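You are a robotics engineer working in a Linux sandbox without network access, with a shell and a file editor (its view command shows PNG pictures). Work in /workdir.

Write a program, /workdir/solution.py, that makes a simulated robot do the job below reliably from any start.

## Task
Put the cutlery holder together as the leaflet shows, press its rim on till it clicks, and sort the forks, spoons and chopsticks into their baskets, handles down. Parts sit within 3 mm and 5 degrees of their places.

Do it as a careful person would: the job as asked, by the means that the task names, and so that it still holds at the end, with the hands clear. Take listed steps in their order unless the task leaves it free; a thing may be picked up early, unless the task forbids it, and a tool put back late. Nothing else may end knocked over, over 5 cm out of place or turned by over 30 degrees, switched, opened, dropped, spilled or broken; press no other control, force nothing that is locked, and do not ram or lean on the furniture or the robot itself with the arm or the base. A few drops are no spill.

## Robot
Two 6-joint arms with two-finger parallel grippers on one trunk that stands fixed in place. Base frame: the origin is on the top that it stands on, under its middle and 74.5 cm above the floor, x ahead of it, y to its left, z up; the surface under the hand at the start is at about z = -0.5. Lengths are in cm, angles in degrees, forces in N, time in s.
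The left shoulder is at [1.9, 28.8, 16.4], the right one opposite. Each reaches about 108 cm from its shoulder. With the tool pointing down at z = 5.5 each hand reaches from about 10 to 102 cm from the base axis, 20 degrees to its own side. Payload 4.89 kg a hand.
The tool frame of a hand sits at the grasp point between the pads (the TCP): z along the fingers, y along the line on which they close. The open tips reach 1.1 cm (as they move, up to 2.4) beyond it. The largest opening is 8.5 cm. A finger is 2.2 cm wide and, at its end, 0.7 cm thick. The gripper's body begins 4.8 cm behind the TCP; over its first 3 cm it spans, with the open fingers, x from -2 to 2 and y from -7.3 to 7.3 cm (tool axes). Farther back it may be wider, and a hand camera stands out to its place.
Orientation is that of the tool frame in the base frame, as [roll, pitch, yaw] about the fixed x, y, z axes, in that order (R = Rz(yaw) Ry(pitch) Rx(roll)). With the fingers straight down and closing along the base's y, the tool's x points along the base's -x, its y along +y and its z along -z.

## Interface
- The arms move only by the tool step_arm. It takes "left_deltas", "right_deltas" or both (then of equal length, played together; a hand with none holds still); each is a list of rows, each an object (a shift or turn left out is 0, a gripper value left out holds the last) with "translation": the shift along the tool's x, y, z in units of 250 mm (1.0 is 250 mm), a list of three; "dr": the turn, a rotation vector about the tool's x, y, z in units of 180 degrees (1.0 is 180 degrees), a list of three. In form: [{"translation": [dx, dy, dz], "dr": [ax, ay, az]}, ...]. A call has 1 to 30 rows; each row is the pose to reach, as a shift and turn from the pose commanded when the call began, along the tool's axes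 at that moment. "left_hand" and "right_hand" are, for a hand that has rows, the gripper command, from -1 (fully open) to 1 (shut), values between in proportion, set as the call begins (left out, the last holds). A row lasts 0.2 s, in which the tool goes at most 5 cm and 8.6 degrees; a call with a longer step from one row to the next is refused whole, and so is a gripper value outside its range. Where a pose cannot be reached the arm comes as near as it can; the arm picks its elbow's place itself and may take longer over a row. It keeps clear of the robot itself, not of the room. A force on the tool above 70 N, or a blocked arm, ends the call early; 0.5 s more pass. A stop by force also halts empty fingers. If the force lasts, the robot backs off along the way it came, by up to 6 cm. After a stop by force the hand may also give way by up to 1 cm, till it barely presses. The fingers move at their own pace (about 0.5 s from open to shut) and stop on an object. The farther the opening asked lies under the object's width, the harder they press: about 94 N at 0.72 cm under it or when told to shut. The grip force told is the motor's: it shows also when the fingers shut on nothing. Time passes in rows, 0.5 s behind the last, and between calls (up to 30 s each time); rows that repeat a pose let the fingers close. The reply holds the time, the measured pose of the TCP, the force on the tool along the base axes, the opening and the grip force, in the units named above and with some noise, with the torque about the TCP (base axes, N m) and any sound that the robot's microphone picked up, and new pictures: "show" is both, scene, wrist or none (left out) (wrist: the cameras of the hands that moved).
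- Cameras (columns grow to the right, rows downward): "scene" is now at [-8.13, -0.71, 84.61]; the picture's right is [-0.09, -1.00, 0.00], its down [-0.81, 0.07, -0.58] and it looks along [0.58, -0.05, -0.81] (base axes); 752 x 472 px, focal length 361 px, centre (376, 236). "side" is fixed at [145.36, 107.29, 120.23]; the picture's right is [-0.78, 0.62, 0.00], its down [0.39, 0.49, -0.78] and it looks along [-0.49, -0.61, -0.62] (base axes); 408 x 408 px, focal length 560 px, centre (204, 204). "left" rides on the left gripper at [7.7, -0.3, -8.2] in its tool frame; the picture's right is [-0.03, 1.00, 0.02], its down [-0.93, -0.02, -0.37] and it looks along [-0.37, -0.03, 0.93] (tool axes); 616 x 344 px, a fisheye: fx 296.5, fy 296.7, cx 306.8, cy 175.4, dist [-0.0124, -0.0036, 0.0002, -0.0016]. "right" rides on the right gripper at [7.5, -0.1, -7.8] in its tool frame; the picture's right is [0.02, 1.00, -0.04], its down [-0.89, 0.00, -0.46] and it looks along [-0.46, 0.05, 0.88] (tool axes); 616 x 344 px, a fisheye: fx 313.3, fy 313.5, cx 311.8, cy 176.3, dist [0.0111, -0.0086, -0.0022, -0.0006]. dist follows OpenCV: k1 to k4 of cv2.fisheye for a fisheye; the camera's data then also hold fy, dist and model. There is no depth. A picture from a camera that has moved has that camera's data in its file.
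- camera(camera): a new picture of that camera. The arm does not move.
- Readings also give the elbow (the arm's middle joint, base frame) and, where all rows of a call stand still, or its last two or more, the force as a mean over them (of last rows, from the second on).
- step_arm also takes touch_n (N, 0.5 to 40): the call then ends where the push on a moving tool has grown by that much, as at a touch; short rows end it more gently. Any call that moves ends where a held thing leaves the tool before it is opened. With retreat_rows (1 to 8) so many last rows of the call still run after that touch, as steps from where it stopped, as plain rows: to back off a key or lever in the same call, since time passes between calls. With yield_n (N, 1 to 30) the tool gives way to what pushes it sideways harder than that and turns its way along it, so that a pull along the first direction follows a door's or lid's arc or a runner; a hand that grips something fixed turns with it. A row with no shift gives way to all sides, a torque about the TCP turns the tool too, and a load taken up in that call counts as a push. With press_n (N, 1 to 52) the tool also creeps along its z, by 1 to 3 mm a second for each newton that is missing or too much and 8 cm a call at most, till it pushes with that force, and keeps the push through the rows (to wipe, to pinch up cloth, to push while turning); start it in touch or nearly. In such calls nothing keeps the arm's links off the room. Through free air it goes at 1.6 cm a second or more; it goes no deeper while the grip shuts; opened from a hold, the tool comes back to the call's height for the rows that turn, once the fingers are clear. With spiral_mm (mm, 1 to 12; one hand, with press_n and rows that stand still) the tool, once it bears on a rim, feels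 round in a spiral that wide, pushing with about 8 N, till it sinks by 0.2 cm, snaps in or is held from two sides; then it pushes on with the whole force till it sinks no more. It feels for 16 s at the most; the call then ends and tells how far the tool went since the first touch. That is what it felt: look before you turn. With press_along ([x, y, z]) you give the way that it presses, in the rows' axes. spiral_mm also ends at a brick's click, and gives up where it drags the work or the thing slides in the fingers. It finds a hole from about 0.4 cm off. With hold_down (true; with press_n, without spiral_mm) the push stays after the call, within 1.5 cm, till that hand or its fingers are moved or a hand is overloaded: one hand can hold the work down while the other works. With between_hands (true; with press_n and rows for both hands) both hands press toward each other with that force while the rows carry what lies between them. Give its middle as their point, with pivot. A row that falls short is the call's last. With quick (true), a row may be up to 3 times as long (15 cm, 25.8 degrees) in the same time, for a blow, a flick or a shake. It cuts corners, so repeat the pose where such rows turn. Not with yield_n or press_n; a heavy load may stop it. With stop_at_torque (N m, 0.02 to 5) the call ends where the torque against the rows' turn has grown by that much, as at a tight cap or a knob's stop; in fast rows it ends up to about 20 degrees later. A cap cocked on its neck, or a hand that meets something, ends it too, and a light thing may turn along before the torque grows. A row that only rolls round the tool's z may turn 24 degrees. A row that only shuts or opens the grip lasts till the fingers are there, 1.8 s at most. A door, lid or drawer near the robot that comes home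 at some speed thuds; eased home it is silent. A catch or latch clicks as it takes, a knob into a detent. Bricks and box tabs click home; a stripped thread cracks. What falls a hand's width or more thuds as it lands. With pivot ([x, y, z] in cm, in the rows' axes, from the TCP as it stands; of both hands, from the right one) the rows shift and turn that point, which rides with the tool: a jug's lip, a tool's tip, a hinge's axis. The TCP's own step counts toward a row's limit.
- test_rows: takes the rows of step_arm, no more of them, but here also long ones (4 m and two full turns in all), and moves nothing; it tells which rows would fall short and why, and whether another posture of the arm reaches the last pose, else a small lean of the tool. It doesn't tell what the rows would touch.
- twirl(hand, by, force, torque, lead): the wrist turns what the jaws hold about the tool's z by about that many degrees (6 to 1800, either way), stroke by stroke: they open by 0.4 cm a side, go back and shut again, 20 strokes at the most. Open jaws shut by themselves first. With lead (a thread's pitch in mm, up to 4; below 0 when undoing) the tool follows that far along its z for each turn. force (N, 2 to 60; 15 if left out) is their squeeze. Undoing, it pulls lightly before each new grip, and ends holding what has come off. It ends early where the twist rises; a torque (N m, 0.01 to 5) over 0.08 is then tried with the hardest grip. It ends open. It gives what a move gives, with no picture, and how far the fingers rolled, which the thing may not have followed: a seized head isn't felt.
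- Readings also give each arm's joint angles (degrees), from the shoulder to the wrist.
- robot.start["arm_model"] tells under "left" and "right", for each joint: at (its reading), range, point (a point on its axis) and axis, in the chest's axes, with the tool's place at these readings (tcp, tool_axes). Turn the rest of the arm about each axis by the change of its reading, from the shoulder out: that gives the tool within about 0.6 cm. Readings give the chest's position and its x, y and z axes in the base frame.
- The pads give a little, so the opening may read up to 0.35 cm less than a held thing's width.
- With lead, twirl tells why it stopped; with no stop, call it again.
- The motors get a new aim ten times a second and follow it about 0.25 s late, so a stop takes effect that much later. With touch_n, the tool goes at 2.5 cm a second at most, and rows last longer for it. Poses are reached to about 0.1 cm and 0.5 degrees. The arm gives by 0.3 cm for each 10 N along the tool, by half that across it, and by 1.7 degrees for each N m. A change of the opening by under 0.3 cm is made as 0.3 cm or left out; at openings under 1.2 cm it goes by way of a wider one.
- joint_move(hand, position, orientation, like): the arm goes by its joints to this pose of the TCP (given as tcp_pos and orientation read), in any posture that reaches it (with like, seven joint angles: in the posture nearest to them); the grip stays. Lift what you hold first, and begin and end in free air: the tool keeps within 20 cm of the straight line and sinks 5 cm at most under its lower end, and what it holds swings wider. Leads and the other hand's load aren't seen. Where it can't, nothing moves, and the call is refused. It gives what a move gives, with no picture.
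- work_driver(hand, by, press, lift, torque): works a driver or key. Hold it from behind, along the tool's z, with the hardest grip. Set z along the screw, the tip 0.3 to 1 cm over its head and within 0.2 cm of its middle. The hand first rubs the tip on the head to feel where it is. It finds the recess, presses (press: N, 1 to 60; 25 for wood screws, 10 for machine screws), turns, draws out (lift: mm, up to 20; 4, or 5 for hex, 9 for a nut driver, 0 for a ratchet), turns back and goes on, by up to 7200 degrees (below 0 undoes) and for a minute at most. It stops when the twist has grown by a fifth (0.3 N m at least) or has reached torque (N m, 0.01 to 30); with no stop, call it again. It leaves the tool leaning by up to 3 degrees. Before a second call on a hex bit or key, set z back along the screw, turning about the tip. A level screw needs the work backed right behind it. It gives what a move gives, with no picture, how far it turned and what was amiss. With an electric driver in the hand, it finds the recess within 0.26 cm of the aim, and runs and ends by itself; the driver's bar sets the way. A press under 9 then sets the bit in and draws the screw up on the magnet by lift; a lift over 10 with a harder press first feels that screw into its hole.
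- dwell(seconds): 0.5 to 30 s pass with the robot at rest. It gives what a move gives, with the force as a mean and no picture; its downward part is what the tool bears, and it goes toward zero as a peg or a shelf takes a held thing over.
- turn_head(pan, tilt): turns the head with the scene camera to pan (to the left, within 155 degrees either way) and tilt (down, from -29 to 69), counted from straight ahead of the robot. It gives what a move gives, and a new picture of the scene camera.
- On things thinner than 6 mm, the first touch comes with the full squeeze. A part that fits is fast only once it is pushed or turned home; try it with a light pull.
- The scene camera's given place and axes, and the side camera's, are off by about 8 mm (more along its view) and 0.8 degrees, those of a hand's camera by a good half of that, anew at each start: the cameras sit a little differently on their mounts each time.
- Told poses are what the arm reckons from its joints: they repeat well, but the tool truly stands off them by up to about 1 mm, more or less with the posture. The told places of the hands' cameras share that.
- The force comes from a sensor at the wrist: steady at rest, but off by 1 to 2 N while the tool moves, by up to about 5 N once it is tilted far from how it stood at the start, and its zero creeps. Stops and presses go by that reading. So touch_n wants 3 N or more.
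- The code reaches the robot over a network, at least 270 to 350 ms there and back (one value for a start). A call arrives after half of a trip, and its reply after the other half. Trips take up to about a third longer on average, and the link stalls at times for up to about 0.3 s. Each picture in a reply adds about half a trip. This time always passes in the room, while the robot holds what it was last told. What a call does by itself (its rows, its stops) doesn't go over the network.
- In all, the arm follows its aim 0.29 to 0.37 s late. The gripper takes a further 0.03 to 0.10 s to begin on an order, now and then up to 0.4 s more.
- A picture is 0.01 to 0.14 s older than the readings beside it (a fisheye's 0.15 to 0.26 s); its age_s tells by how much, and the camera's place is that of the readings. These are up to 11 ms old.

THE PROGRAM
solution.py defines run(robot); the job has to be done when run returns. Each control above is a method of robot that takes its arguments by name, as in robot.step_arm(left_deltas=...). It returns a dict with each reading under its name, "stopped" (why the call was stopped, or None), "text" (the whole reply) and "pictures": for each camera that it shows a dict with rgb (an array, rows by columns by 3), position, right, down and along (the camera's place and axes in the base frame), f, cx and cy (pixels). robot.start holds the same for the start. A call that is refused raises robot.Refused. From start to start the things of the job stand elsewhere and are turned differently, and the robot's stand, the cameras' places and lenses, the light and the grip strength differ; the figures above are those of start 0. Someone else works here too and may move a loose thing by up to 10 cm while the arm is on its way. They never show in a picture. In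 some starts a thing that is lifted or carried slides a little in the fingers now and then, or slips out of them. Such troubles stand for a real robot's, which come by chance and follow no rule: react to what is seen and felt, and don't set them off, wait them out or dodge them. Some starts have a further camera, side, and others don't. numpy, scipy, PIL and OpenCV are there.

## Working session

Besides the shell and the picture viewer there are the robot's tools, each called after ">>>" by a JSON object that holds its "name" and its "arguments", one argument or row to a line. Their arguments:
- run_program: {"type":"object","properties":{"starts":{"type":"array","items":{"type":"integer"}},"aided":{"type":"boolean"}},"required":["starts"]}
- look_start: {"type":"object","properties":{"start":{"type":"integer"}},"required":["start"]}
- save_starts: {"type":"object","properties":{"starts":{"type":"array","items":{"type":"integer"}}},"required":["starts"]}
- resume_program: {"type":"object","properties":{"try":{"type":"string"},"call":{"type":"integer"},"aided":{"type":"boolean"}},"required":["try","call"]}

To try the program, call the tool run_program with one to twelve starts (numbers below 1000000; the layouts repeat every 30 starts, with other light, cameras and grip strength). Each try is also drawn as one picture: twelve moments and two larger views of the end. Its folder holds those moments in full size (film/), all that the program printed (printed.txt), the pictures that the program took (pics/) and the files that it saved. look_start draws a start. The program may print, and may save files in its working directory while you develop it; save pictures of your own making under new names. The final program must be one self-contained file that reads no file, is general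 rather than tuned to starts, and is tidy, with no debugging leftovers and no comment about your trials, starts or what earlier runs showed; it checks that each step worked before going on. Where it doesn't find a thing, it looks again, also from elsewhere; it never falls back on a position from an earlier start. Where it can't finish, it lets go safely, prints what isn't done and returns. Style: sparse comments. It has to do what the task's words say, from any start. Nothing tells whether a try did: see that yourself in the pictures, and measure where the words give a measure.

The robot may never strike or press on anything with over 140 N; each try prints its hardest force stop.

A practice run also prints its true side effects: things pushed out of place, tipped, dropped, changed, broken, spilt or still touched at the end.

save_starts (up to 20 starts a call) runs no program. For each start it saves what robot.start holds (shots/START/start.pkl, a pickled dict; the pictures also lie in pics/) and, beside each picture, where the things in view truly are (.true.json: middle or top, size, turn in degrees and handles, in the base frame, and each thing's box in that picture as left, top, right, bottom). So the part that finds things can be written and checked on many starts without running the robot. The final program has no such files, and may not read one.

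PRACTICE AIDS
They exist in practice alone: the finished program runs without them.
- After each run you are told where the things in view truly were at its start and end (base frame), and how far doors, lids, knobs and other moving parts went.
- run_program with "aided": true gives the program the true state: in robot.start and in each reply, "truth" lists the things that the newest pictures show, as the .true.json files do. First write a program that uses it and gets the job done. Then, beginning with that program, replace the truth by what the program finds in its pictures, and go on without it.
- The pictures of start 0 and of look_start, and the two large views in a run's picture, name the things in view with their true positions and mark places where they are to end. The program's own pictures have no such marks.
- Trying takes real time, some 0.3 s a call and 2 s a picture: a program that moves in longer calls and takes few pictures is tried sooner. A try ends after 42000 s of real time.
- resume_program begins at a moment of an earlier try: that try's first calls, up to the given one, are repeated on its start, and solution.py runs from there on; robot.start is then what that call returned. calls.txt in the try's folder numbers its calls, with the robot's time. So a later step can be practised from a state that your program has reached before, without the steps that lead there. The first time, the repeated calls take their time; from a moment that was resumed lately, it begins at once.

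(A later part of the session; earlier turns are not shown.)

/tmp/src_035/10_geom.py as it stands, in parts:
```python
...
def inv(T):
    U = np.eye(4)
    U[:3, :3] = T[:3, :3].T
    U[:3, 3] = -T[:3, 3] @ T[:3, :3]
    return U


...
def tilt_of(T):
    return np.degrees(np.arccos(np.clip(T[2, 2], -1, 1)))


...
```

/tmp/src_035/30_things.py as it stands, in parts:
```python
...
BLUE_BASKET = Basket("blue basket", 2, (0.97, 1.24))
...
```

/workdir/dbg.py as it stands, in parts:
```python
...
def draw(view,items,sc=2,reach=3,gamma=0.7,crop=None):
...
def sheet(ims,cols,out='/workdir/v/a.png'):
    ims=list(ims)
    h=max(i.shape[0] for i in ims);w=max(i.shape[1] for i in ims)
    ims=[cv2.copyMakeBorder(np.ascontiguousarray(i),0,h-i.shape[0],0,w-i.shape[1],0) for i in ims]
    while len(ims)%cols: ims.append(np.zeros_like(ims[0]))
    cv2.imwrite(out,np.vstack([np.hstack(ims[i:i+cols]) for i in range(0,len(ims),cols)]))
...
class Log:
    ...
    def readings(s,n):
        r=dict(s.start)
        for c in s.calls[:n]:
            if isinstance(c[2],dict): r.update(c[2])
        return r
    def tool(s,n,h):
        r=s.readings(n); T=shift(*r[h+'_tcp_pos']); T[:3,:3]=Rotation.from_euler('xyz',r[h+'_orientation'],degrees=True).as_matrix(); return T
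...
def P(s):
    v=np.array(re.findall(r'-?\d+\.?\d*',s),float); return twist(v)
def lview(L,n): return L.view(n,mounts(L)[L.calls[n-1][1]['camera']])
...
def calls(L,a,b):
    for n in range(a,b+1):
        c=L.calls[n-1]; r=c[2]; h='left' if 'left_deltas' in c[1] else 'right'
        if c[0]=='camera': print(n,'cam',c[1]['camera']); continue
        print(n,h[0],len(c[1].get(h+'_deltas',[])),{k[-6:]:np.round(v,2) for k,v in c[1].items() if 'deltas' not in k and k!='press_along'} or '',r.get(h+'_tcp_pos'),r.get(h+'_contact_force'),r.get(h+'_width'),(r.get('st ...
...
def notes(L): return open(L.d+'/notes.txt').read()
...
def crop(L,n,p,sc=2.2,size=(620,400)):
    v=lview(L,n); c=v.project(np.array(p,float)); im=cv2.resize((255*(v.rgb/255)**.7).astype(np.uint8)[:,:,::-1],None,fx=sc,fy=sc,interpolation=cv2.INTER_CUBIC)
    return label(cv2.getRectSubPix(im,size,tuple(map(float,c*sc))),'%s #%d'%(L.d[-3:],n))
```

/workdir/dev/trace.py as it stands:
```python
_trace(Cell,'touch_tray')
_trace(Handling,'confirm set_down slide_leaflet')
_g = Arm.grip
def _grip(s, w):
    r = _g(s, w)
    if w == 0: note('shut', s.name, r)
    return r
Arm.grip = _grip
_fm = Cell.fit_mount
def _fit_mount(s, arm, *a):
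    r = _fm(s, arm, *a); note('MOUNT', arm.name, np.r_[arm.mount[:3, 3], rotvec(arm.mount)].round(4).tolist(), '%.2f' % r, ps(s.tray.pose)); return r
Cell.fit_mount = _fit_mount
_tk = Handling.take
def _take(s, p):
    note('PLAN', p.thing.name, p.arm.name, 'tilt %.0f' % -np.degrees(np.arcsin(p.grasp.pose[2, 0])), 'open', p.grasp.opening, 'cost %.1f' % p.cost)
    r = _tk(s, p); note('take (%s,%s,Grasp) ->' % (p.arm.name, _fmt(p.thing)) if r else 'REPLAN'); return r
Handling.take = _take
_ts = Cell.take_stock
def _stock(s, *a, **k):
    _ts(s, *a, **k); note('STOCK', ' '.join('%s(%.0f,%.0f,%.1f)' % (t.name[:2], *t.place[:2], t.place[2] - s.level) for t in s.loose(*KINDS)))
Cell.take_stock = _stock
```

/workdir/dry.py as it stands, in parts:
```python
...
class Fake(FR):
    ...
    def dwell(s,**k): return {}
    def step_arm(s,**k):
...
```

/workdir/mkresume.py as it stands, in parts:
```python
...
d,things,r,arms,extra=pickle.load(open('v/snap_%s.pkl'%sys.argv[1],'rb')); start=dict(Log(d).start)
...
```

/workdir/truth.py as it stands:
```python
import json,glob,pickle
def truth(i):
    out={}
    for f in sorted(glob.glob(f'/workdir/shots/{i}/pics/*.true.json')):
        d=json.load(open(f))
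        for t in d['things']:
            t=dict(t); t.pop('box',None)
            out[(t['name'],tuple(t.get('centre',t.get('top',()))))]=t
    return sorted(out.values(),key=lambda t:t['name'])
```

```bash
cd /workdir && cat src/40_arm.py
```

```text
# ---------------------------------------------------------------- arms

class Trouble(Exception):
    """A step did not work."""


DOWN = turn(y=180)
WIDEST = 8.5
TUCKS = (0, -8, -16, -24, -32)
UPPER_ARM, FOREARM, WRIST_OFFSET, WRIST_LINK, HAND = 42.5, 39.2, 13.4, 10.0, 24.21
GIRTHS = np.repeat([5.5, 4.5, 5.5, 3.5], [3, 13, 3, 10])


def pointing(position, yaw, tilt=0.0):
    return flat(*position, yaw) @ turn(y=-tilt) @ DOWN


def tip_reach(width):
    """How far the finger tips lie beyond the TCP at this opening."""
    return np.sqrt(5.7 ** 2 - (width / 2 - 0.55) ** 2) - 3.27


def finger_boxes(width):
    tip = tip_reach(width)
    finger = [Box((-1.3, width / 2 - 0.1, tip - 4), (1.3, width / 2 + 1.5, tip + 0.2)),
              Box((-2.1, 0, -9), (2.1, max(6.5, width / 2 + 3.3), tip - 6)),
              Box((-2.1, width / 2, tip - 6), (2.1, width / 2 + 3.6, tip - 3.6))]
    return finger + [box.at(turn(z=180)) for box in finger]


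def hand_spheres(width):
    y, tip = width / 2, tip_reach(width)
    finger = [(x, y + 0.35, tip - z, 0.35) for x in (-0.78, 0, 0.78) for z in (0.33, 1.0)]
    finger += [(x, y + 0.65, tip - z, 0.65) for x in (-0.5, 0.5) for z in (1.35, 2.3, 3.2)]
    finger += [(x, y + 0.9, tip - 4.7, 1.0) for x in (-1, 1)]
    finger += [(0, y + 2.2, tip - 4.6, 1.3), (0, 0.65 * y + 4.0, tip / 2 - 5.7, 1.5),
               (0, 0.3 * y + 5.4, -7.3 - 0.3 * y, 1.7), (0, 0.3 * y + 1.4, -5.2, 2.2), (0, 2.8, -8, 2.6)]
    body = [(0, 0, z, 4.6) for z in (-12.5, -16, -20, -24, -27)]
    body += [(8.1, 0, -10.1, 2.7), (5.2, 0, -11.6, 1.5), (-4, 0, -10, 3)]
    return np.vstack([finger, np.array(finger) * [1, -1, 1, 1], body])


def came_off(reply):
    return "left the tool" in (reply["stopped"] or "")


class Linkage:
    """The arm's geometry. Its angles are heading, lean, elbow, wrist pitch, wrist side angle and roll."""

    def __init__(self, base):
        self.base, self.inward = np.array(base, float), -np.sign(base[1])

    @staticmethod
    def plane(heading):
        c, s = np.cos(heading), np.sin(heading)
        return np.stack([c, s, 0 * c], -1), np.stack([-s, c, 0 * c], -1)

    def angles(self, poses):
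        x, z = poses[:, :3, 0], poses[:, :3, 2]
        wrist = poses[:, :3, 3] - HAND * z - self.base
        with np.errstate(invalid="ignore"):
            heading = np.arctan2(wrist[:, 1], wrist[:, 0])
            heading -= self.inward * np.arcsin(WRIST_OFFSET / np.hypot(wrist[:, 0], wrist[:, 1]))
            ahead, left = self.plane(heading)
            link = unit(np.cross(z, left))
            root = wrist - WRIST_LINK * link
            out, up = (root * ahead).sum(-1), root[:, 2]
            elbow = np.arccos((out ** 2 + up ** 2 - UPPER_ARM ** 2 - FOREARM ** 2) / (2 * UPPER_ARM * FOREARM))
        lean = np.arctan2(out, up) - np.arctan2(FOREARM * np.sin(elbow), UPPER_ARM + FOREARM * np.cos(elbow))
        pitch = np.arctan2(link[:, 2], (link * ahead).sum(-1))
        roll = np.arctan2((x * np.cross(link, z)).sum(-1), -(x * link).sum(-1))
        return np.degrees([heading, lean, elbow, pitch, np.arcsin((z * left).sum(-1).clip(-1, 1)), roll]).T

    @staticmethod
    def allows(angles, spare=0):
        heading, lean, elbow, pitch, side, roll = angles.T
        turns = np.array([heading, lean, elbow, lean + elbow + pitch, side, roll]).T
        low, high = np.array([[-120, -65, 18 + spare, -57, -70, -173], [120, 85, 156, 263, 70, 173]])
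        return ((low + spare < turns) & (turns < high - spare)).all(-1)

    def joints(self, angles):
        """Elbow, forearm's end, wrist's root, and the tool's pose."""
        heading, lean, bend, pitch, side, roll = np.radians(angles).T[:, :, None]
        ahead, left = self.plane(heading[:, 0])
        up = np.array([0.0, 0.0, 1.0])
        elbow = self.base + UPPER_ARM * (np.sin(lean) * ahead + np.cos(lean) * up)
        end = elbow + FOREARM * (np.sin(lean + bend) * ahead + np.cos(lean + bend) * up)
        root = end + self.inward * WRIST_OFFSET * left
        link = np.cos(pitch) * ahead + np.sin(pitch) * up
        z = np.cos(side) * np.cross(left, link) + np.sin(side) * left
        x = np.sin(roll) * np.cross(link, z) - np.cos(roll) * link
        poses = np.tile(np.eye(4), (len(angles), 1, 1))
        poses[:, :3] = np.stack([x, np.cross(z, x), z, root + WRIST_LINK * link + HAND * z], -1)
        return elbow, end, root, poses

    def spheres(self, angles, carried):
        """Centres and radii that cover the links; `carried` are spheres in the tool's frame."""
        elbow, end, root, poses = self.joints(angles)
        inward = (root - end) / WRIST_OFFSET
        wrist = poses[:, :3, 3] - HAND * poses[:, :3, 2]
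        links = [(self.base + 4 * inward, self.base + 15.5 * inward, 3, 7.0),
                 (self.base + 13.8 * inward, elbow + 13.8 * inward, 13, 6.4),
                 (elbow + 2 * inward, elbow + 15 * inward, 3, 7.0),
                 (elbow, end, 10, 7.0),
                 ((self.base + elbow) / 2 + 13 * inward, elbow + 9 * inward, 7, 6.0),
                 (end - 1.5 * inward, root, 5, 5.2),
                 (1.2 * root - 0.2 * wrist, wrist, 4, 5.2)]
        held = np.einsum("nij,sj->nsi", poses[:, :3, :3], carried[:, :3]) + poses[:, None, :3, 3]
        centres = np.concatenate([np.linspace(a, b, n, axis=1) for a, b, n, _ in links] + [held], 1)
        return centres, np.concatenate([np.full(n, r) for _, _, n, r in links] + [carried[:, 3]])

    def sweep(self, a, b):
        """Poses on the way from one set of angles to another."""
        return self.joints(np.linspace(a, b, int(np.linalg.norm((b - a) * [0.7, 0.7, 0.5, 0.3, 0.3, 0.25])) + 2))[3]


class Arm:
    def __init__(self, cell, name):
        self.cell, self.name = cell, name
        start = cell.robot.start
        self.linkage = Linkage(np.add(start["chest position"], start["arm_model"][name]["point"][0]))
        self.lens = inv(self.pose) @ View(start["pictures"][name]).told
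        self.mount = np.eye(4)
        self.rest, self.outward_limit = self.pose, 0
        self.load = self.hold = self.held_width = self.source = None

    def reading(self, key):
        return np.array(self.cell.readings[f"{self.name}_{key}"], float)

    @property
    def pose(self):
        T = shift(*self.reading("tcp_pos"))
        T[:3, :3] = Rotation.from_euler("xyz", self.reading("orientation"), degrees=True).as_matrix()
        return T

    @property
    def width(self):
        return float(self.reading("width"))

    @property
    def other(self):
        return next(arm for arm in self.cell.arms if arm is not self)

    def outfit(self):
        """Spheres round the hand and its load."""
        points = apply(self.hold, self.load.shape.points()) if self.load else np.zeros((0, 3))
        return np.vstack([hand_spheres(self.width), np.c_[points, np.zeros(len(points))]])

    def clearance(self, poses, outfit=None, ignore=(), partner=None):
        """For each pose and obstacle the room between them; `partner` is a pose to assume for the other arm."""
        angles = self.linkage.angles(np.asarray(poses))
        outfit = self.outfit() if outfit is None else outfit
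        centres, radii = self.linkage.spheres(np.nan_to_num(angles), outfit)
        gaps = Boxes(self.cell.obstacles(ignore)).distances(centres) - radii
        links, hand, load = radii > 5, (radii < 5) & (radii > 0), radii == 0
        room = np.concatenate([gaps[..., part].min(-1) for part in (links, hand, load) if part.any()])
        own = np.linalg.norm(centres[:, :len(GIRTHS), None] - centres[:, None, -len(outfit):], axis=-1)
        own -= GIRTHS[:, None] + np.where(outfit[:, 3] > 0, outfit[:, 3], 2.0)
        partner = self.other.pose if partner is None else partner
        points, sizes = self.other.linkage.spheres(self.other.linkage.angles(partner[None]), self.other.outfit())
        apart = (cdist(centres.reshape(-1, 3), points[0]) - sizes).min(1).reshape(len(angles), -1) - radii
        return np.where(self.linkage.allows(angles), [*room, own.min((1, 2)), apart.min(1) - 1.5], -99.0).T

    def room(self, ways, width, ignore=()):
        """The least room along each of these rows of poses, with the other arm at rest unless it holds something."""
        ways = np.asarray(ways)
        room = np.full(len(ways), -99.0)
        angles = self.linkage.angles(ways.reshape(-1, 4, 4))
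        ok = self.linkage.allows(angles, 3) & (-self.linkage.inward * angles[:, 0] < self.outward_limit)
        ok = ok.reshape(len(ways), -1).all(1)
        if ok.any():
            partner = None if self.other.load else self.other.rest
            each = self.clearance(ways[ok].reshape(-1, 4, 4), hand_spheres(width), ignore, partner)
            room[ok] = each.reshape(ok.sum(), -1).min(1)
        return room

    def elbow_room(self, boxes, poses):
        """For each pose, the room between these boxes and the shoulder or a long link."""
        centres = self.linkage.spheres(np.nan_to_num(self.linkage.angles(poses)), np.zeros((0, 4)))[0]
        return (Boxes(boxes).distances(centres[:, :len(GIRTHS)]) - GIRTHS).min((0, 2))

    def size_up(self, obstacles):
        """Finds how far the arm can swing outward between the leaflet and the camera's post, and where it rests."""
        headings, outward = np.arange(-21, 90, 3), -self.linkage.inward
        angles = np.array([(outward * heading, lean, 45, 0, 0, 0) for lean in TUCKS for heading in headings])
        centres, radii = self.linkage.spheres(angles, hand_spheres(0))
        room = (Boxes(obstacles).distances(centres) - radii).min((0, 2)).reshape(len(TUCKS), -1)
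        self.outward_limit = headings[np.cumprod(room[:, 1:] > 0.3, axis=1).sum(1).max()] + 1
        comfort = room.clip(max=1.5) - abs(headings) / 20 - abs(np.add(TUCKS, 16))[:, None] / 40
        self.rest = self.linkage.joints(angles)[3][comfort.argmax()]

    def effort(self, poses, start=None):
        angles = self.linkage.angles(np.array([self.pose if start is None else start, *poses]))
        effort = np.linalg.norm((angles[1:] - angles[0]) * [2, 2, 1.5, 1, 1, 0.7], axis=1)
        return np.where(self.linkage.allows(angles[1:]), effort, np.inf)

    def route(self, goal, margin):
        """A way to the goal that keeps clear of everything known, or None."""
        ends = np.array([self.pose, goal])
        outfit = self.outfit()
        room = self.clearance(ends, outfit)
        if room[1].min() < -0.5:
            return None
        needed = np.minimum(np.where(room > -99, room, margin).min(0) - 0.2, margin)

        def free(a, b):
            if not self.linkage.allows(b[None])[0]:
                return False
            path = self.linkage.sweep(a, b)
            return all((self.clearance(part, outfit) >= needed).all() for part in (path[:0:-6], path[1:]))

        stops = next((stops for stops in self.plain_ways(ends) if all(map(free, stops, stops[1:]))), None)
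        stops = stops or self.grow_way(*self.linkage.angles(ends), free)
        return np.concatenate(list(map(self.linkage.sweep, stops, stops[1:]))) if stops else None

    def plain_ways(self, ends):
        """Rows of joint angles: direct, over the top, or with the arm drawn in."""
        first, last = self.linkage.angles(ends)
        yield [first, last]
        for lift in (3, 8, 14, 22):
            raised = ends.copy()
            raised[:, 2, 3] = ends[:, 2, 3].max() + lift
            up, down = self.linkage.angles(raised)
            yield from ([first, *via, last] for via in ([up], [down], [up, down]))
        for lean in TUCKS:
            for forearm in (105, 85):
                tucked = np.array([first, last])
                tucked[:, 1:3] = lean, forearm - lean
                yield from ([first, *via, last] for via in (tucked, [up, *tucked, down]))

    def grow_way(self, first, last, free):
        """Branches out at random from both ends till two branches meet, then cuts the corners."""
        random, trees = self.cell.random, [[[first]], [[last]]]
        for k in range(300):
            near, far = trees[k % 2], trees[1 - k % 2]
            branch = near[random.integers(len(near))]
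            stride = random.uniform(0.1, 1) * random.normal([0, -8, 0, 0, 0, 0], [15, 12, 12, 25, 20, 35])
            stop = branch[-1] + random.random() ** 2 * (far[0][0] - branch[-1]) + stride
            if free(branch[-1], stop):
                near.append(branch + [stop])
                match = min(far, key=lambda other: np.linalg.norm(other[-1] - stop))
                if free(stop, match[-1]):
                    stops = (near[-1] + match[::-1])[::-1 if k % 2 else 1]
                    for i in range(len(stops) - 2, 0, -1):
                        if free(stops[i - 1], stops[i + 1]):
                            del stops[i]
                    return stops
        return None

    def step(self, poses, width=None, **options):
        back = inv(self.pose)
        options[f"{self.name}_deltas"] = [{"translation": (D[:3, 3] / 25).tolist(), "dr": (rotvec(D) / 180).tolist()}
                                          for D in back @ np.asarray(poses)]
        if width is not None:
            options[f"{self.name}_hand"] = float(np.clip(1 - 2 * width / WIDEST, -1, 1))
        reply = self.cell.call("step_arm", **options)
        if self.load and (self.width < self.held_width - 0.25 or came_off(reply)):
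            note('LOST', self.load.name, self.width, ps(self.pose))
            lost, self.load = self.load, None
            self.cell.things.remove(lost)
            raise Trouble(f"the {lost.name} slipped out of the fingers")
        if self.load and abs(self.width - self.held_width) > 0.05:
            self.held_width = self.width
            raise Trouble(f"the {self.load.name} slid in the fingers")
        return reply

    def follow(self, path, pace=4.2, **options):
        """Runs along a path at `pace` cm a row, easing in and out. False if something stopped it."""
        lengths = [max(d / pace, a / min(7.5, 1.5 + 1.5 * pace)) + 1e-6 for d, a in map(gap, path, path[1:])]
        times = np.r_[0, np.cumsum(lengths)]
        k = np.arange(int(times[-1]) + 3)
        speeds = np.minimum(1, np.minimum(k + 1, k[::-1] + 1) / 3)
        places = np.interp(np.cumsum(speeds) / speeds.sum() * times[-1], times, np.arange(len(path)))
        rows = [blend(path[int(p)], path[min(int(p) + 1, len(path) - 1)], p % 1) for p in places]
        for part in np.array_split(np.array(rows), (len(rows) + 22) // 23):
            reply = self.step(part, **options)
            if came_off(reply):
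                reached = np.argmin([sum(gap(self.pose, row)) for row in part])
                reply = self.step([*part[reached:], part[-1]], **options)
            if reply["stopped"]:
                return False
            distance, angle = gap(self.pose, part[-1])
            if distance > 0.7 or angle > 1.0:
                if distance > 3 or angle > 6:
                    raise Trouble(f"the {self.name} arm fell short")
                self.cell.call("dwell", seconds=0.5)
                self.step([part[-1]] * 2)
        return True

    def glide(self, goal, pace=2.0):
        if not self.follow(line(self.pose, goal), pace):
            raise Trouble(f"the {self.name} hand met something")

    def feel(self, goal, force=5.0, pace=0.5):
        """Moves straight toward the goal till it touches something. True if it did."""
        self.cell.call("dwell", seconds=0.5)
        return not self.follow(line(self.pose, goal), pace, touch_n=force)

    def go(self, goal):
        for margin, pace in ((2.0, 4.2), (0.2, 2.0)):
            path = self.route(goal, margin)
            if path is not None:
                if not self.follow(path, pace):
                    raise Trouble(f"the {self.name} arm met something")
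                return True
        return False

    def unfold(self):
        """An arm that reaches backward over its shoulder is raised and then turned to the front."""
        inward, joints = self.linkage.inward, self.reading("joint angles")
        if abs(self.linkage.angles(self.pose[None])[0, 0] - inward * joints[0]) < 10:
            return
        raised, front = (joints[0], -16, 0, 45, 29, 90, joints[6]), (40, -16, 0, 45, 29, 90, 40)
        for like in [*np.linspace(joints, raised, 4)[1:], *np.linspace(raised, front, 5)[1:]]:
            pose = self.linkage.joints([(inward * like[0], like[1], like[3], 0, 0, inward * like[6])])[3][0]
            self.cell.call("joint_move", hand=self.name, position=pose[:3, 3].tolist(), like=like.tolist(),
                           orientation=Rotation.from_matrix(pose[:3, :3]).as_euler("xyz", degrees=True).tolist())

    def park(self):
        return gap(self.pose, self.rest)[0] < 1 or self.go(self.rest)

    def reach(self, goal):
        """Goes to the goal if there is a free way. The other arm makes room first."""
        if not self.other.load:
            self.other.park()
        return self.go(goal)

    def rise(self, height, pace=2.5):
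        self.glide(shift(z=height) @ self.pose, pace)

    def lift(self):
        """Lifts the load, slantwise where it would brush the shoulder."""
        raised = shift(z=4) @ self.pose
        room = self.elbow_room([box.at(raised @ self.hold) for box in self.load.shape.boxes], raised[None])
        ahead, _ = self.linkage.plane(np.radians(self.linkage.angles(raised[None])[0, 0]))
        self.glide(shift(*2 * (4 - room).clip(0, 2) * ahead) @ raised, 2.5)

    def press(self, force, rows=5, **options):
        """Pushes straight down."""
        return self.step([self.pose] * rows, press_n=force, press_along=(-self.pose[2, :3]).tolist(), **options)

    def travel(self, goal):
        if not self.reach(goal):
            raise Trouble(f"the {self.name} arm has no free way")

    def grip(self, width):
        if abs(self.width - width) > 0.15:
            self.step([self.pose] * 3, width)
        return self.width

    def picture(self):
        blinds = [box.at(arm.pose) for arm in self.cell.arms for box in finger_boxes(arm.width)]
        picture = self.cell.call("camera", camera=self.name)["pictures"][self.name]
        return View(picture, self.mount, blinds + self.cell.screens)

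    def aim(self, eye, target, roll):
        """The tool's pose that puts the target in the middle of a picture taken from the eye."""
        along = unit(np.subtract(target, eye))
        down = unit(np.cross(along, turn(z=roll)[:3, 1]) + 1e-6)
        camera = shift(*eye)
        camera[:3, :3] = Rotation.from_matrix(np.array([np.cross(down, along), down, along]).T).as_matrix()
        return camera @ inv(self.lens)

    def look(self, target, offsets, rolls=range(-180, 180, 30), near=None):
        """A picture of the target from the first of these offsets that can be reached, or None."""
        for offset in offsets:
            poses = np.array([self.aim(np.add(target, offset), target, roll) for roll in rolls])
            poses = poses[self.room(poses[:, None], self.width) > 0.5]
            for pose in poses[np.argsort(self.effort(poses, near) + 150 * poses[:, 2, 2])[:2]]:
                if self.reach(pose):
                    return self.picture()
        return None
```

```bash
cd /workdir && cat > /tmp/a.py <<'E'
from dbg import *
L=Log('036_start240')
T=P('[44.76 -21.64 3.92][-11.8 89.6 -2.7]')
ims=[]
for n in (143,145,204,320):
    v=lview(L,n)
    ims.append(crop(L,n,[49,-23,4],2.0))
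for n in (143,145):
    ims.append(draw(lview(L,n),[(BLUE_BASKET.shape,T)],2,crop=(620,400)))
sheet(ims,2)
print(T)
E
./py /tmp/a.py; grep -n "" runs/036_start240/notes.txt | sed -n 1,200p | grep -E "#14[01] " | cut -c1-900
```

```text
[[  0.01  -0.1    0.99  44.76]
 [ -0.16   0.98   0.1  -21.64]
 [ -0.99  -0.16  -0.01   3.92]
 [  0.     0.     0.     1.  ]]
37:#141 holder [0.   0.01 0.  ][0.  0.  0.1] 0.83
38:#141 STOCK sp(67,-22,-0.0) fo(63,-30,-0.1) sp(58,19,-0.1) sp(63,-35,-0.2) ri(40,-2,0.0) sp(60,30,-0.0) fo(66,-42,-0.2) fo(57,39,0.1) ch(46,30,0.2) fo(61,23,-0.0) ch(43,29,0.2) re(39,-45,-0.4) bl(45,-22,3.5) ch(49,-33,1.2) ch(52,-36,0.1)
39:#141 PLAN blue basket right tilt 72 open 8.5 cost 30.0
```

View /workdir/v/a.png

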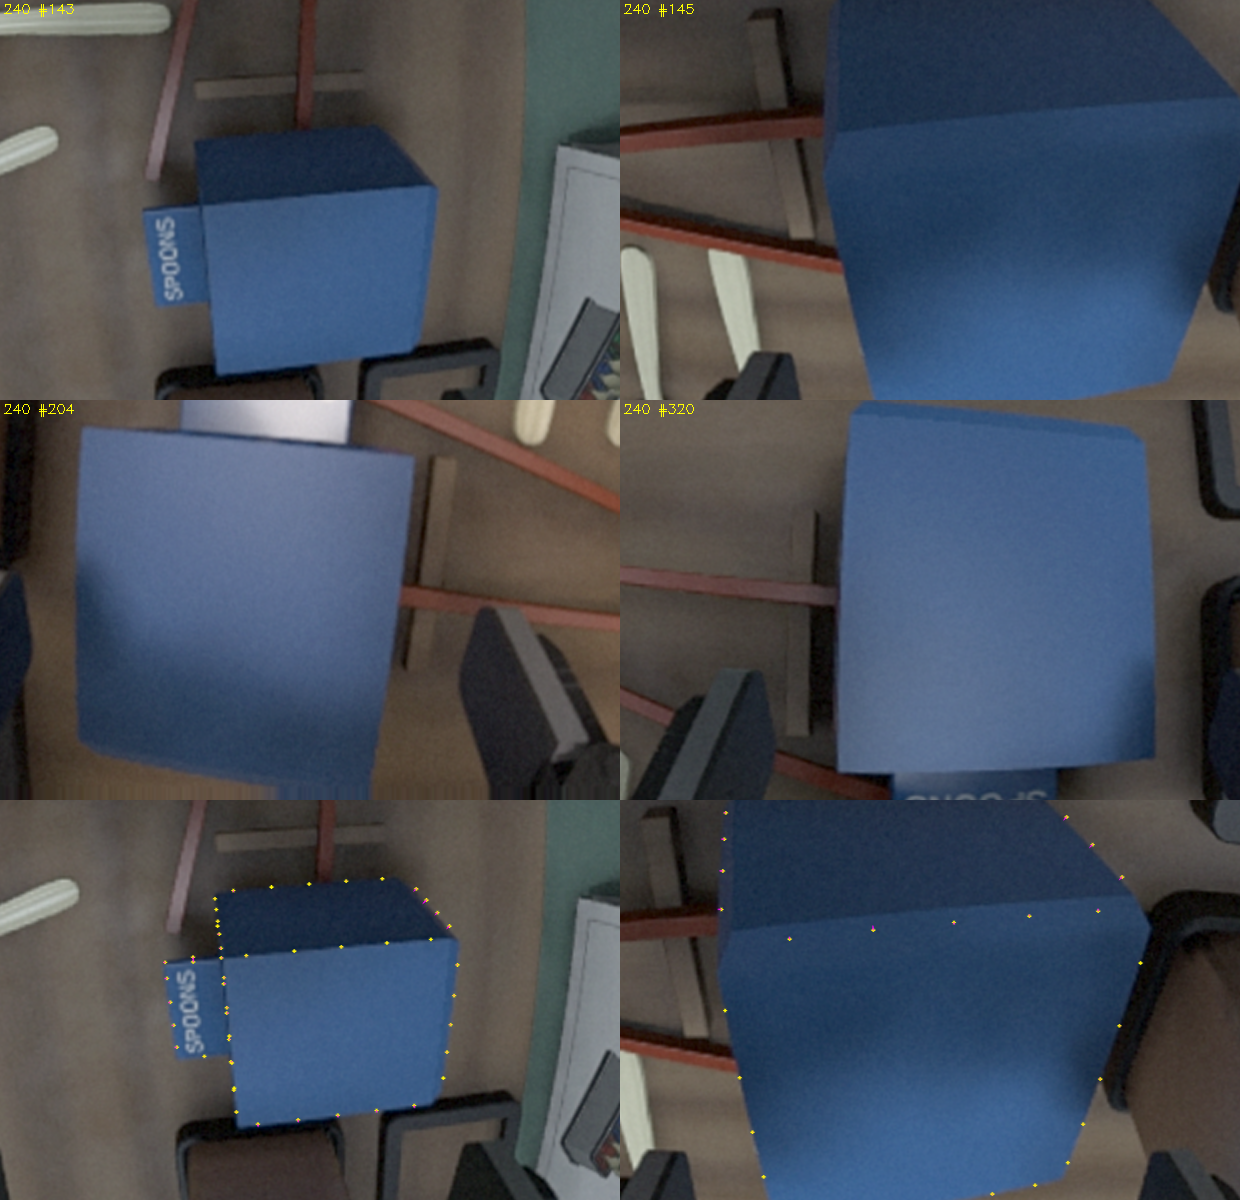

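```bash
cd /workdir && cat > /tmp/a.py <<'E'
from dbg import *
L=Log('036_start240')
txt=notes(L)
for n,h,T in ((149,'right','[44.76 -21.64 3.92][-11.8 89.6 -2.7]'),(178,'right','[44.76 -21.75 3.93][-12. 89.5 -2.7]'),(208,'left','[44.76 -21.89 3.97][-13.6 88.6 -3.8]'),(236,'right','[44.69 -22.03 3.98][-12.5 89.9 -2.7]'),(266,'left','[44.78 -22.16 3.97][-13.7 88.2 -3.4]'),(296,'left','[44.76 -22.24 3.99][-14. 88.9 -3.2]'),(324,'right','[44.65 -22.13 3.92][-11.1 89. -3.7]')):
    R=inv(P(T))@L.tool(n,h); print(n,R[:3,3],'y axis in basket',R[:3,1],'skew',np.degrees(np.arcsin(R[0,1])), L.readings(n)[h+'_width'],L.readings(n)[h+'_grip_force'],L.readings(n)[h+'_contact_force'],L.readings(n)[h+'_moment'])
    print(L.calls[n-1][2]['text'][:600])
E
./py /tmp/a.py | cut -c1-400; grep -h -E "shut (left|right) (5\.[5-9]|6\.[0-4]|7\.|8\.)" runs/*/notes.txt | head -40;  grep -l -E "PLAN \w+ basket \w+ tilt -?[0-9]+ open (8.5|7.8)" runs/*/notes.txt
```

```text
149 [-0.28 -0.04  4.35] y axis in basket [-0.17  0.99  0.  ] skew -9.797819129215812 7.96 56.9 [-1.9, 0.6, 0.8] [-0.1, -0.23, 0.02]
clock: 354.7
left_tcp_pos: [23.37, 28.63, 67.35]
left_orientation: [-179.9, -0.3, 179.9]
left_contact_force: [0.0, 0.3, -0.2]
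left_mean force: [-0.09, 0.24, -0.18]
left_moment: [-0.03, 0.0, 0.0]
left_width: 8.53
left_grip_force: 0.0
left_joint angles: [-0.2, -15.7, 0.0, 44.7, 28.7, 89.9, -0.3]
left_elbow: [-5.51, 41.33, 57.28]
right_tcp_pos: [49.09, -21.2, 4.18]
right_orientation: [179.4, 17.8, -174.6]
right_contact_force: [-1.9, 0.6, 0.8]
right_mean force: [-1.9, 0.22, 1.32]
right_moment: [-0.1, -0.23, 0.02]
right_width: 7.96
right_grip_force: 56.9
right_joint angles: [9.9, 12.4, 0.0, 137.0, 
178 [-0.29 -0.05  4.36] y axis in basket [-0.17  0.99 -0.  ] skew -9.739593149563172 7.92 56.6 [-1.9, -0.1, 1.0] [-0.01, -0.22, 0.04]
clock: 439.2
left_tcp_pos: [23.39, 28.58, 67.33]
left_orientation: [-180.0, -0.1, -179.7]
left_contact_force: [-0.2, 0.2, -0.5]
left_mean force: [-0.09, 0.3, -0.23]
left_moment: [-0.01, -0.02, 0.01]
left_width: 8.53
left_grip_force: 0.0
left_joint angles: [0.0, -15.8, 0.0, 44.9, 28.9, 90.0, 0.3]
left_elbow: [-5.61, 41.31, 57.31]
right_tcp_pos: [49.1, -21.3, 4.2]
right_orientation: [179.6, 17.5, -174.1]
right_contact_force: [-1.9, -0.1, 1.0]
right_mean force: [-1.87, 0.18, 1.37]
right_moment: [-0.01, -0.22, 0.04]
right_width: 7.92
right_grip_force: 56.6
right_joint angles: [9.8, 12.3, 0.0, 136.
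208 [-0.29 -0.1   4.36] y axis in basket [ 0.17 -0.99 -0.01] skew 9.520058576987253 7.81 57.5 [0.0, 0.9, 3.4] [-0.17, 0.03, 0.01]
clock: 526.5
left_tcp_pos: [49.1, -21.45, 4.3]
left_orientation: [178.3, -17.9, 6.5]
left_contact_force: [0.0, 0.9, 3.4]
left_mean force: [-0.01, 0.92, 2.43]
left_moment: [-0.17, 0.03, 0.01]
left_width: 7.81
left_grip_force: 57.5
left_joint angles: [50.1, 43.6, 0.0, 80.2, 135.3, 103.9, -125.0]
left_elbow: [24.31, 19.0, 47.21]
right_tcp_pos: [23.25, -28.75, 67.26]
right_orientation: [179.8, 0.1, -179.8]
right_contact_force: [0.2, 0.2, 0.4]
right_mean force: [0.32, 0.18, 0.31]
right_moment: [-0.03, 0.02, 0.02]
right_width: 8.53
right_grip_force: 0.0
right_joint angles: [-0.8, -16.4, 0.0, 45.5, 2
236 [-0.29 -0.03  4.37] y axis in basket [-0.17  0.99 -0.  ] skew -9.833382378946666 7.96 57.7 [-2.3, 0.8, 1.7] [-0.11, -0.23, 0.01]
clock: 605.6
left_tcp_pos: [23.27, 28.62, 67.26]
left_orientation: [-180.0, 0.2, 180.0]
left_contact_force: [-0.3, 0.5, -0.3]
left_mean force: [-0.26, 0.43, -0.18]
left_moment: [-0.06, -0.02, 0.0]
left_width: 8.53
left_grip_force: 0.0
left_joint angles: [0.1, -16.3, 0.0, 45.5, 29.4, 90.0, 0.1]
left_elbow: [-5.91, 41.3, 57.19]
right_tcp_pos: [49.04, -21.54, 4.21]
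right_orientation: [179.8, 17.0, -173.8]
right_contact_force: [-2.3, 0.8, 1.7]
right_mean force: [-2.09, 0.8, 2.04]
right_moment: [-0.11, -0.23, 0.01]
right_width: 7.96
right_grip_force: 57.7
right_joint angles: [9.5, 12.0, 0.0, 136.7,
266 [-0.32 -0.04  4.42] y axis in basket [ 0.17 -0.99  0.  ] skew 9.752856220229022 7.85 57.3 [0.1, 1.3, 3.5] [-0.23, 0.04, -0.01]
clock: 697.1
left_tcp_pos: [49.16, -21.63, 4.35]
left_orientation: [178.7, -18.6, 7.2]
left_contact_force: [0.1, 1.3, 3.5]
left_mean force: [0.04, 1.23, 2.94]
left_moment: [-0.23, 0.04, -0.01]
left_width: 7.85
left_grip_force: 57.3
left_joint angles: [50.5, 43.9, 0.0, 79.6, 134.9, 104.9, -124.0]
left_elbow: [24.2, 18.8, 46.99]
right_tcp_pos: [23.17, -28.6, 67.28]
right_orientation: [-179.9, 0.2, 180.0]
right_contact_force: [0.6, 0.6, 0.2]
right_mean force: [0.64, 0.56, 0.32]
right_moment: [-0.08, 0.07, 0.02]
right_width: 8.53
right_grip_force: 0.2
right_joint angles: [0.2, -16.3, 0.0, 45.4, 29
296 [-0.46 -0.12  6.82] y axis in basket [ 0.17 -0.99 -0.01] skew 9.786213540933923 7.78 57.1 [-0.2, 0.6, 1.7] [-0.14, -0.01, 0.01]
clock: 782.2
left_tcp_pos: [51.53, -21.45, 4.47]
left_orientation: [178.8, 0.3, 6.6]
left_contact_force: [-0.2, 0.6, 1.7]
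left_mean force: [-0.35, 0.84, 1.57]
left_moment: [-0.14, -0.01, 0.01]
left_width: 7.78
left_grip_force: 57.1
left_joint angles: [44.1, 47.1, 0.0, 68.3, 116.1, 89.0, -129.2]
left_elbow: [27.8, 19.8, 45.31]
right_tcp_pos: [23.37, -28.56, 67.39]
right_orientation: [-179.9, -0.1, 180.0]
right_contact_force: [0.0, 0.2, -0.6]
right_mean force: [0.1, 0.32, -0.51]
right_moment: [-0.03, 0.0, 0.03]
right_width: 8.53
right_grip_force: 0.1
right_joint angles: [0.3, -15.7, 0.0, 44.7, 2
324 [-0.41 -0.08  7.52] y axis in basket [-0.17  0.99  0.01] skew -9.783420312628728 7.88 58.9 [3.2, 1.2, -0.1] [-0.17, 0.36, 0.07]
clock: 860.3
left_tcp_pos: [23.31, 28.5, 67.36]
left_orientation: [-180.0, 0.0, 179.8]
left_contact_force: [0.0, 0.7, -0.3]
left_mean force: [-0.1, 0.63, -0.25]
left_moment: [-0.07, 0.02, 0.01]
left_width: 8.53
left_grip_force: 0.0
left_joint angles: [0.3, -15.8, 0.0, 44.8, 28.9, 90.0, 0.1]
left_elbow: [-5.6, 41.41, 57.3]
right_tcp_pos: [52.14, -21.52, 4.38]
right_orientation: [179.6, -35.4, -175.4]
right_contact_force: [3.2, 1.2, -0.1]
right_mean force: [3.46, 1.27, -0.04]
right_moment: [-0.17, 0.36, 0.07]
right_width: 7.88
right_grip_force: 58.9
right_joint angles: [7.5, 31.6, 0.0, 93.7, 90.
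#132 shut left 7.2
#130 shut left 7.2
#135 shut left 7.2
#133 shut left 7.2
#132 shut right 7.19
#248 shut left 7.29
#169 shut left 6.0
#162 shut left 7.2
#174 shut left 7.24
#219 shut left 7.25
#141 shut right 7.2
#173 shut right 7.2
#120 shut left 7.21
#139 shut left 7.21
#116 shut left 7.21
#164 shut left 7.21
#142 shut left 7.2
#97 shut right 7.2
#116 shut left 7.21
#149 shut right 7.96
#178 shut right 7.92
#208 shut left 7.81
#236 shut right 7.96
#266 shut left 7.85
#296 shut left 7.78
#324 shut right 7.88
#141 shut left 7.2
runs/017_start31/notes.txt
runs/018_start31/notes.txt
runs/019_start31/notes.txt
runs/020_start121/notes.txt
runs/020_start125/notes.txt
runs/022_start145/notes.txt
runs/022_start146/notes.txt
runs/022_start151/notes.txt
runs/022_start152/notes.txt
runs/022_start154/notes.txt
runs/022_start155/notes.txt
runs/022_start156/notes.txt
runs/023_start157/notes.txt
runs/023_start158/notes.txt
runs/028_start181/notes.txt
runs/028_start188/notes.txt
runs/033_start211/notes.txt
runs/033_start212/notes.txt
runs/034_start218/notes.txt
runs/036_start240/notes.txt
runs/036_start241/notes.txt
```

```bash
cd /workdir && cat mkresume.py; cat build.sh; cat > /tmp/a.py <<'E'
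from dbg import *
for f in sorted(glob.glob('runs/0[23]*/notes.txt')):
    txt=open(f).read()
    for m in re.finditer(r'#(\d+) +shut (\w+) ([\d.]+)',txt):
        w=float(m[3])
        if w>5 and abs(w-6.8)>0.15:
            c=re.findall(r'confirm \(([a-z ]+)(\[.*?\]\[.*?\])',txt[:m.start()])
            if not c: continue
            try: L=Log(os.path.dirname(f))
            except Exception as e: print(f,'nolog'); continue
            R=inv(P(c[-1][1]))@L.tool(int(m[1]),m[2]); print(f,c[-1][0],w,'tilt %.0f'%tilt_of(P(c[-1][1])),R[:3,1])
E
./py /tmp/a.py | cut -c1-200
```

```text
# mkresume.py SNAP NSTEPS [extra code file]: writes dev/resume.py, which restores the state of a snapshot and runs the next steps
from replay import *
import base64,zlib
d,things,r,arms,extra=pickle.load(open('v/snap_%s.pkl'%sys.argv[1],'rb')); start=dict(Log(d).start)
start['pictures']={h:dict(start['pictures'][h],rgb=np.zeros((344,616,3),np.uint8)) for h in ('left','right')}
blob=base64.b64encode(zlib.compress(pickle.dumps((start,things,r,arms))))
open('dev/resume.py','w').write('''

def run(robot):
    import base64, zlib, pickle
    start, things, r, arms = pickle.loads(zlib.decompress(base64.b64decode(%r)))
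    robot.start = start; c = Cell(robot); K = {k.name: k for k in KINDS}
    c.tray, c.leaflet = Thing('tray', TRAY.shape, things[0][1], TRAY, True), Thing('leaflet', LEAFLET, things[1][1])
    c.things = [c.tray, c.leaflet] + [Thing(n, K[n].seated_shape if p else K[n].faces[i], T, K[n], p) for n, T, p, i in things[2:]]
    for t in c.things: c.stage = STAGES.get(t.kind, c.stage) if t.placed else c.stage
    c.set_leaflet(c.leaflet.pose); c.readings = r; c.call('dwell', seconds=0.5)
    for a, (l, a.hold, a.held_width, a.source, a.mount) in zip(c.arms, arms):
        a.load = l and c.things[l]; note('MOUNT', a.name, np.r_[a.mount[:3, 3], rotvec(a.mount)].round(4).tolist(), '1', ps(c.tray.pose))
    J = Job(c); done = sum(t.placed for t in c.things) - 1; done += done >= 5
    steps = list(J.steps())[done:done + %d]; J.steps = lambda: steps; J.begin = lambda: None
    J.do()
'''%(blob,int(sys.argv[2]))+(open(sys.argv[3]).read() if sys.argv[3:] else ''))
#!/bin/bash
# build.sh final | dev [extra.py]
cd /workdir
cat src/*.py > solution.py
if [ "$1" != final ]; then
  [ -n "$2" ] && cat "$2" >> solution.py
  sed -e '/^TRACE$/{r dev/trace.py' -e 'd}' dev/rec.py >> solution.py
else
  sed -i '/^ *note(/d' solution.py
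fi
python -c "import ast;ast.parse(open('/workdir/solution.py').read())" && wc -l solution.py
runs/020_start121/notes.txt red basket 7.2 tilt 0 [-0.  1.  0.]
runs/020_start125/notes.txt red basket 7.19 tilt 9 [-0. -1.  0.]
runs/022_start145/notes.txt blue basket 7.29 tilt 89 [-0.  1. -0.]
runs/022_start146/notes.txt blue basket 6.0 tilt 96 [-1.  0. -0.]
runs/022_start151/notes.txt red basket 7.2 tilt 0 [ 0.  1. -0.]
runs/022_start152/notes.txt red basket 7.24 tilt 90 [-0.    1.   -0.01]
runs/022_start154/notes.txt green basket 7.25 tilt 90 [0. 1. 0.]
runs/022_start155/notes.txt red basket 7.2 tilt 9 [-0. -1.  0.]
runs/023_start157/notes.txt red basket 7.2 tilt 1 [ 0.01  1.   -0.  ]
runs/023_start158/notes.txt blue basket 7.21 tilt 1 [0. 1. 0.]
runs/028_start181/notes.txt red basket 7.21 tilt 0 [-0.  1. -0.]
runs/028_start188/notes.txt blue basket 7.21 tilt 1 [-0.  1.  0.]
runs/028_start188/notes.txt blue basket 7.21 tilt 97 [ 0.  1. -0.]
runs/033_start211/notes.txt red basket 7.2 tilt 1 [-0.  1. -0.]
runs/033_start212/notes.txt green basket 7.2 tilt 0 [ 0.01  1.   -0.  ]
runs/034_start218/notes.txt blue basket 7.21 tilt 1 [-0.  1. -0.]
runs/036_start240/notes.txt blue basket 7.96 tilt 90 [-0.17  0.99  0.  ]
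runs/036_start240/notes.txt blue basket 7.92 tilt 90 [-0.17  0.99 -0.  ]
runs/036_start240/notes.txt blue basket 7.81 tilt 90 [ 0.17 -0.99 -0.01]
runs/036_start240/notes.txt blue basket 7.96 tilt 91 [-0.17  0.99 -0.  ]
runs/036_start240/notes.txt blue basket 7.85 tilt 89 [ 0.17 -0.99  0.  ]
runs/036_start240/notes.txt blue basket 7.78 tilt 90 [ 0.17 -0.99 -0.01]
runs/036_start240/notes.txt blue basket 7.88 tilt 90 [-0.17  0.99  0.01]
runs/036_start241/notes.txt red basket 7.2 tilt 0 [ 0.    1.   -0.01]
```

```bash
cd /workdir && cat replay.py; sed -n 145,152p runs/036_start240/calls.txt | cut -c1-200; cat > solution.py <<'E'
import numpy as np
from scipy.spatial.transform import Rotation
def run(robot):
    r = robot.start
    def show(tag, r): print(tag, r['right_tcp_pos'], r['right_width'], r['right_contact_force'], r['right_moment'], r.get('stopped'))
    def move(v, n):
        R = Rotation.from_euler('xyz', r['right_orientation'], degrees=True).as_matrix()
        d = R.T @ np.array(v, float) / 25
        return robot.step_arm(right_deltas=[{'translation': (d * (k + 1) / n).tolist()} for k in range(n)])
    show('start', r)
    for k in range(3):
        r = move((0, 0, 1.3), 2); show('up', r)
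    for k in range(4):
        r = robot.dwell(seconds=3); show('dwell', r)
    robot.camera(camera='right')
    r = move((0, 0, 6), 3); show('up', r)
    r = move((8, 0, 0), 3); show('x', r)
    r = move((-8, 0, 0), 3); show('x', r)
    for k in range(3):
        r = robot.dwell(seconds=5); show('dwell', r)
    robot.camera(camera='right')
E
```

```text
# replay(L,n): runs src against the logged replies up to call n, returns the Job (cached); src must be as at run time
from feas import *
import builtins; builtins.note=lambda *a:None
class End(BaseException): pass
class Rep:
    class Refused(Exception): pass
    def __init__(s,L,n): s.L,s.n,s.k,s.start=L,n,0,L.start; s.skip={int(x) for x in re.findall(r'#(\d+) INJECT',notes(L))}
    def __getattr__(s,name):
        if name.startswith('__'): raise AttributeError(name)
        def f(**k):
            if s.k>=s.n: raise End
            s.k+=1
            if s.k in s.skip: s.k+=2
            c=s.L.calls[s.k-1]; assert c[0]==name,(s.k,name,c[0]); r=dict(c[2])
            if r['pictures']: r['pictures']=dict([s.L.pic(s.k)])
            return r
        return f
def replay(L,n):
    J=Job(Cell(Rep(L,n)))
    try: J.do()
    except End: pass
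    return J
def snapshot(J,name,**extra):
    c=J.cell; K=lambda t:(t.name,t.pose,t.placed,t.kind.faces.index(t.shape) if t.kind and t.shape in t.kind.faces else 0)
    r={k:v for k,v in c.readings.items() if k!='pictures'}
    arms=[(a.load and c.things.index(a.load),a.hold,a.held_width,a.source,a.mount) for a in c.arms]
    pickle.dump((c.robot.L.d,[K(t) for t in c.things],r,arms,extra),open('/workdir/v/snap_%s.pkl'%name,'wb'))
def unsnap(name):
    d,things,r,arms,extra=pickle.load(open('/workdir/v/snap_%s.pkl'%name,'rb')); f=FR(0); f.start=Log(d).start; c=Cell(f); K={k.name:k for k in KINDS}
    c.tray,c.leaflet=Thing('tray',TRAY.shape,things[0][1],TRAY,True),Thing('leaflet',LEAFLET,things[1][1])
    c.things=[c.tray,c.leaflet]+[Thing(n,K[n].seated_shape if p else K[n].faces[i],T,K[n],p) for n,T,p,i in things[2:]]
    for t in c.things: c.stage=STAGES.get(t.kind,c.stage) if t.placed else c.stage
    c.set_leaflet(c.leaflet.pose); c.readings=r
    for a,(l,a.hold,a.held_width,a.source,a.mount) in zip(c.arms,arms): a.load=l and c.things[l]
    return Job(c),extra
145 345.8 s camera
146 347.8 s step_arm
147 349.1 s dwell
148 352.9 s step_arm
149 354.7 s step_arm
150 356.5 s step_arm
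151 358.4 s step_arm
152 360.2 s step_arm
```

>>> {"name": "resume_program", "arguments": {
  "try": "036_start240",
  "call": 149
}}

```text
start 240: the program ran to its end; ended at 398 s after 15 calls; force stops 0; side effects: none; picture: runs/037_start240/film.png
truly, at the start (base frame, cm): steel sleeve middle [66.1, -1.9, 4.5], turned -92.0 degrees; green chopstick basket middle [36.3, 36.1, 5.5], turned 89.0 degrees; red chopstick middle [52.1, -33.2, 1.4], turned -88.0 degrees; red chopstick middle [48.1, -32.8, 1.4], turned -77.0 degrees; red chopstick middle [46.2, 30.0, 1.4], turned 88.0 degrees; red chopstick middle [42.7, 29.2, 1.4], turned -90.0 degrees; blue spoon basket middle [41.0, -26.0, 5.5], turned 106.0 degrees; cream spoon middle [62.8, -34.8, 0.9], turned -11.0 degrees; cream spoon middle [66.6, -22.2, 0.9], turned 20.0 degrees; cream spoon middle [57.9, 19.3, 0.9], turned -175.0 degrees; cream spoon middle [60.0, 29.7, 0.9], turned 4.0 degrees; red fork basket middle [37.6, -44.9, 5.3], turned 113.0 degrees; cream fork middle [65.9, -41.5, 0.9], turned -1.0 degrees; cream fork middle [62.6, -29.8, 0.9], turned 0.0 degrees; cream fork middle [60.5, 23.1, 0.9], turned 175.0 degrees; cream fork middle [56.6, 39.4, 0.9], turned 136.0 degrees
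truly, at the end (base frame, cm): steel sleeve middle [50.1, -1.5, 5.1], turned -85.0 degrees; green chopstick basket middle [50.9, -9.3, 6.1], turned 95.0 degrees; red chopstick middle [53.0, -33.2, 1.1], turned -102.0 degrees; red chopstick middle [49.0, -33.0, 2.7], turned -88.0 degrees; red chopstick middle [46.2, 30.0, 1.4], turned 88.0 degrees; red chopstick middle [42.7, 29.2, 1.4], turned -90.0 degrees; blue spoon basket middle [49.8, -20.7, 3.8], turned 83.0 degrees; cream spoon middle [62.8, -34.8, 0.9], turned -11.0 degrees; cream spoon middle [66.6, -22.2, 0.9], turned 20.0 degrees; cream spoon middle [57.9, 19.3, 0.9], turned -175.0 degrees; cream spoon middle [60.0, 29.7, 0.9], turned 4.0 degrees; red fork basket middle [37.6, -44.9, 5.3], turned 113.0 degrees; cream fork middle [65.9, -41.5, 0.9], turned -1.0 degrees; cream fork middle [62.6, -29.8, 0.9], turned 0.0 degrees; cream fork middle [60.5, 23.1, 0.9], turned 175.0 degrees; cream fork middle [56.6, 39.4, 0.9], turned 136.0 degrees
start [49.06, -21.21, 4.19] 7.96 [-1.9, 0.6, 0.8] [-0.1, -0.23, 0.02] None
up [49.07, -21.22, 5.41] 7.96 [-1.9, 0.5, -0.4] [-0.07, -0.25, 0.0] None
up [49.06, -21.2, 6.71] 7.96 [-1.3, 0.0, -0.4] [-0.01, -0.16, 0.02] None
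up [49.08, -21.22, 8.05] 7.96 [-1.8, 0.6, -0.5] [-0.08, -0.23, 0.0] None
dwell [49.07, -21.22, 8.03] 7.96 [-1.9, 0.3, -0.6] [-0.05, -0.25, 0.01] None
dwell [49.07, -21.22, 8.03] 7.96 [-1.7, 0.7, -0.9] [-0.09, -0.24, -0.01] None
dwell [49.07, -21.22, 8.03] 7.92 [-1.8, 0.5, -0.9] [-0.07, -0.26, 0.0] None
dwell [49.07, -21.22, 8.03] 7.92 [-1.8, 0.7, -0.9] [-0.1, -0.26, -0.01] None
up [49.06, -21.24, 14.01] 2.63 [-2.6, 0.2, -0.6] [-0.01, -0.36, 0.01] stopped in row 3 (right hand): the held thing left the tool; the commanded pose is now the measured one
x [57.13, -21.29, 13.98] 0.0 [-1.8, 0.7, 0.4] [-0.1, -0.24, 0.01] None
x [49.04, -21.24, 13.96] 0.0 [-2.1, -0.6, 1.1] [0.06, -0.23, 0.06] None
dwell [49.05, -21.24, 13.96] 0.0 [-2.1, -0.3, 1.0] [0.04, -0.23, 0.04] None
dwell [49.05, -21.24, 13.96] 0.0 [-2.0, -0.1, 0.8] [0.01, -0.23, 0.03] None
dwell [49.05, -21.24, 13.96] 0.0 [-2.2, -0.3, 0.9] [0.04, -0.26, 0.05] None
```

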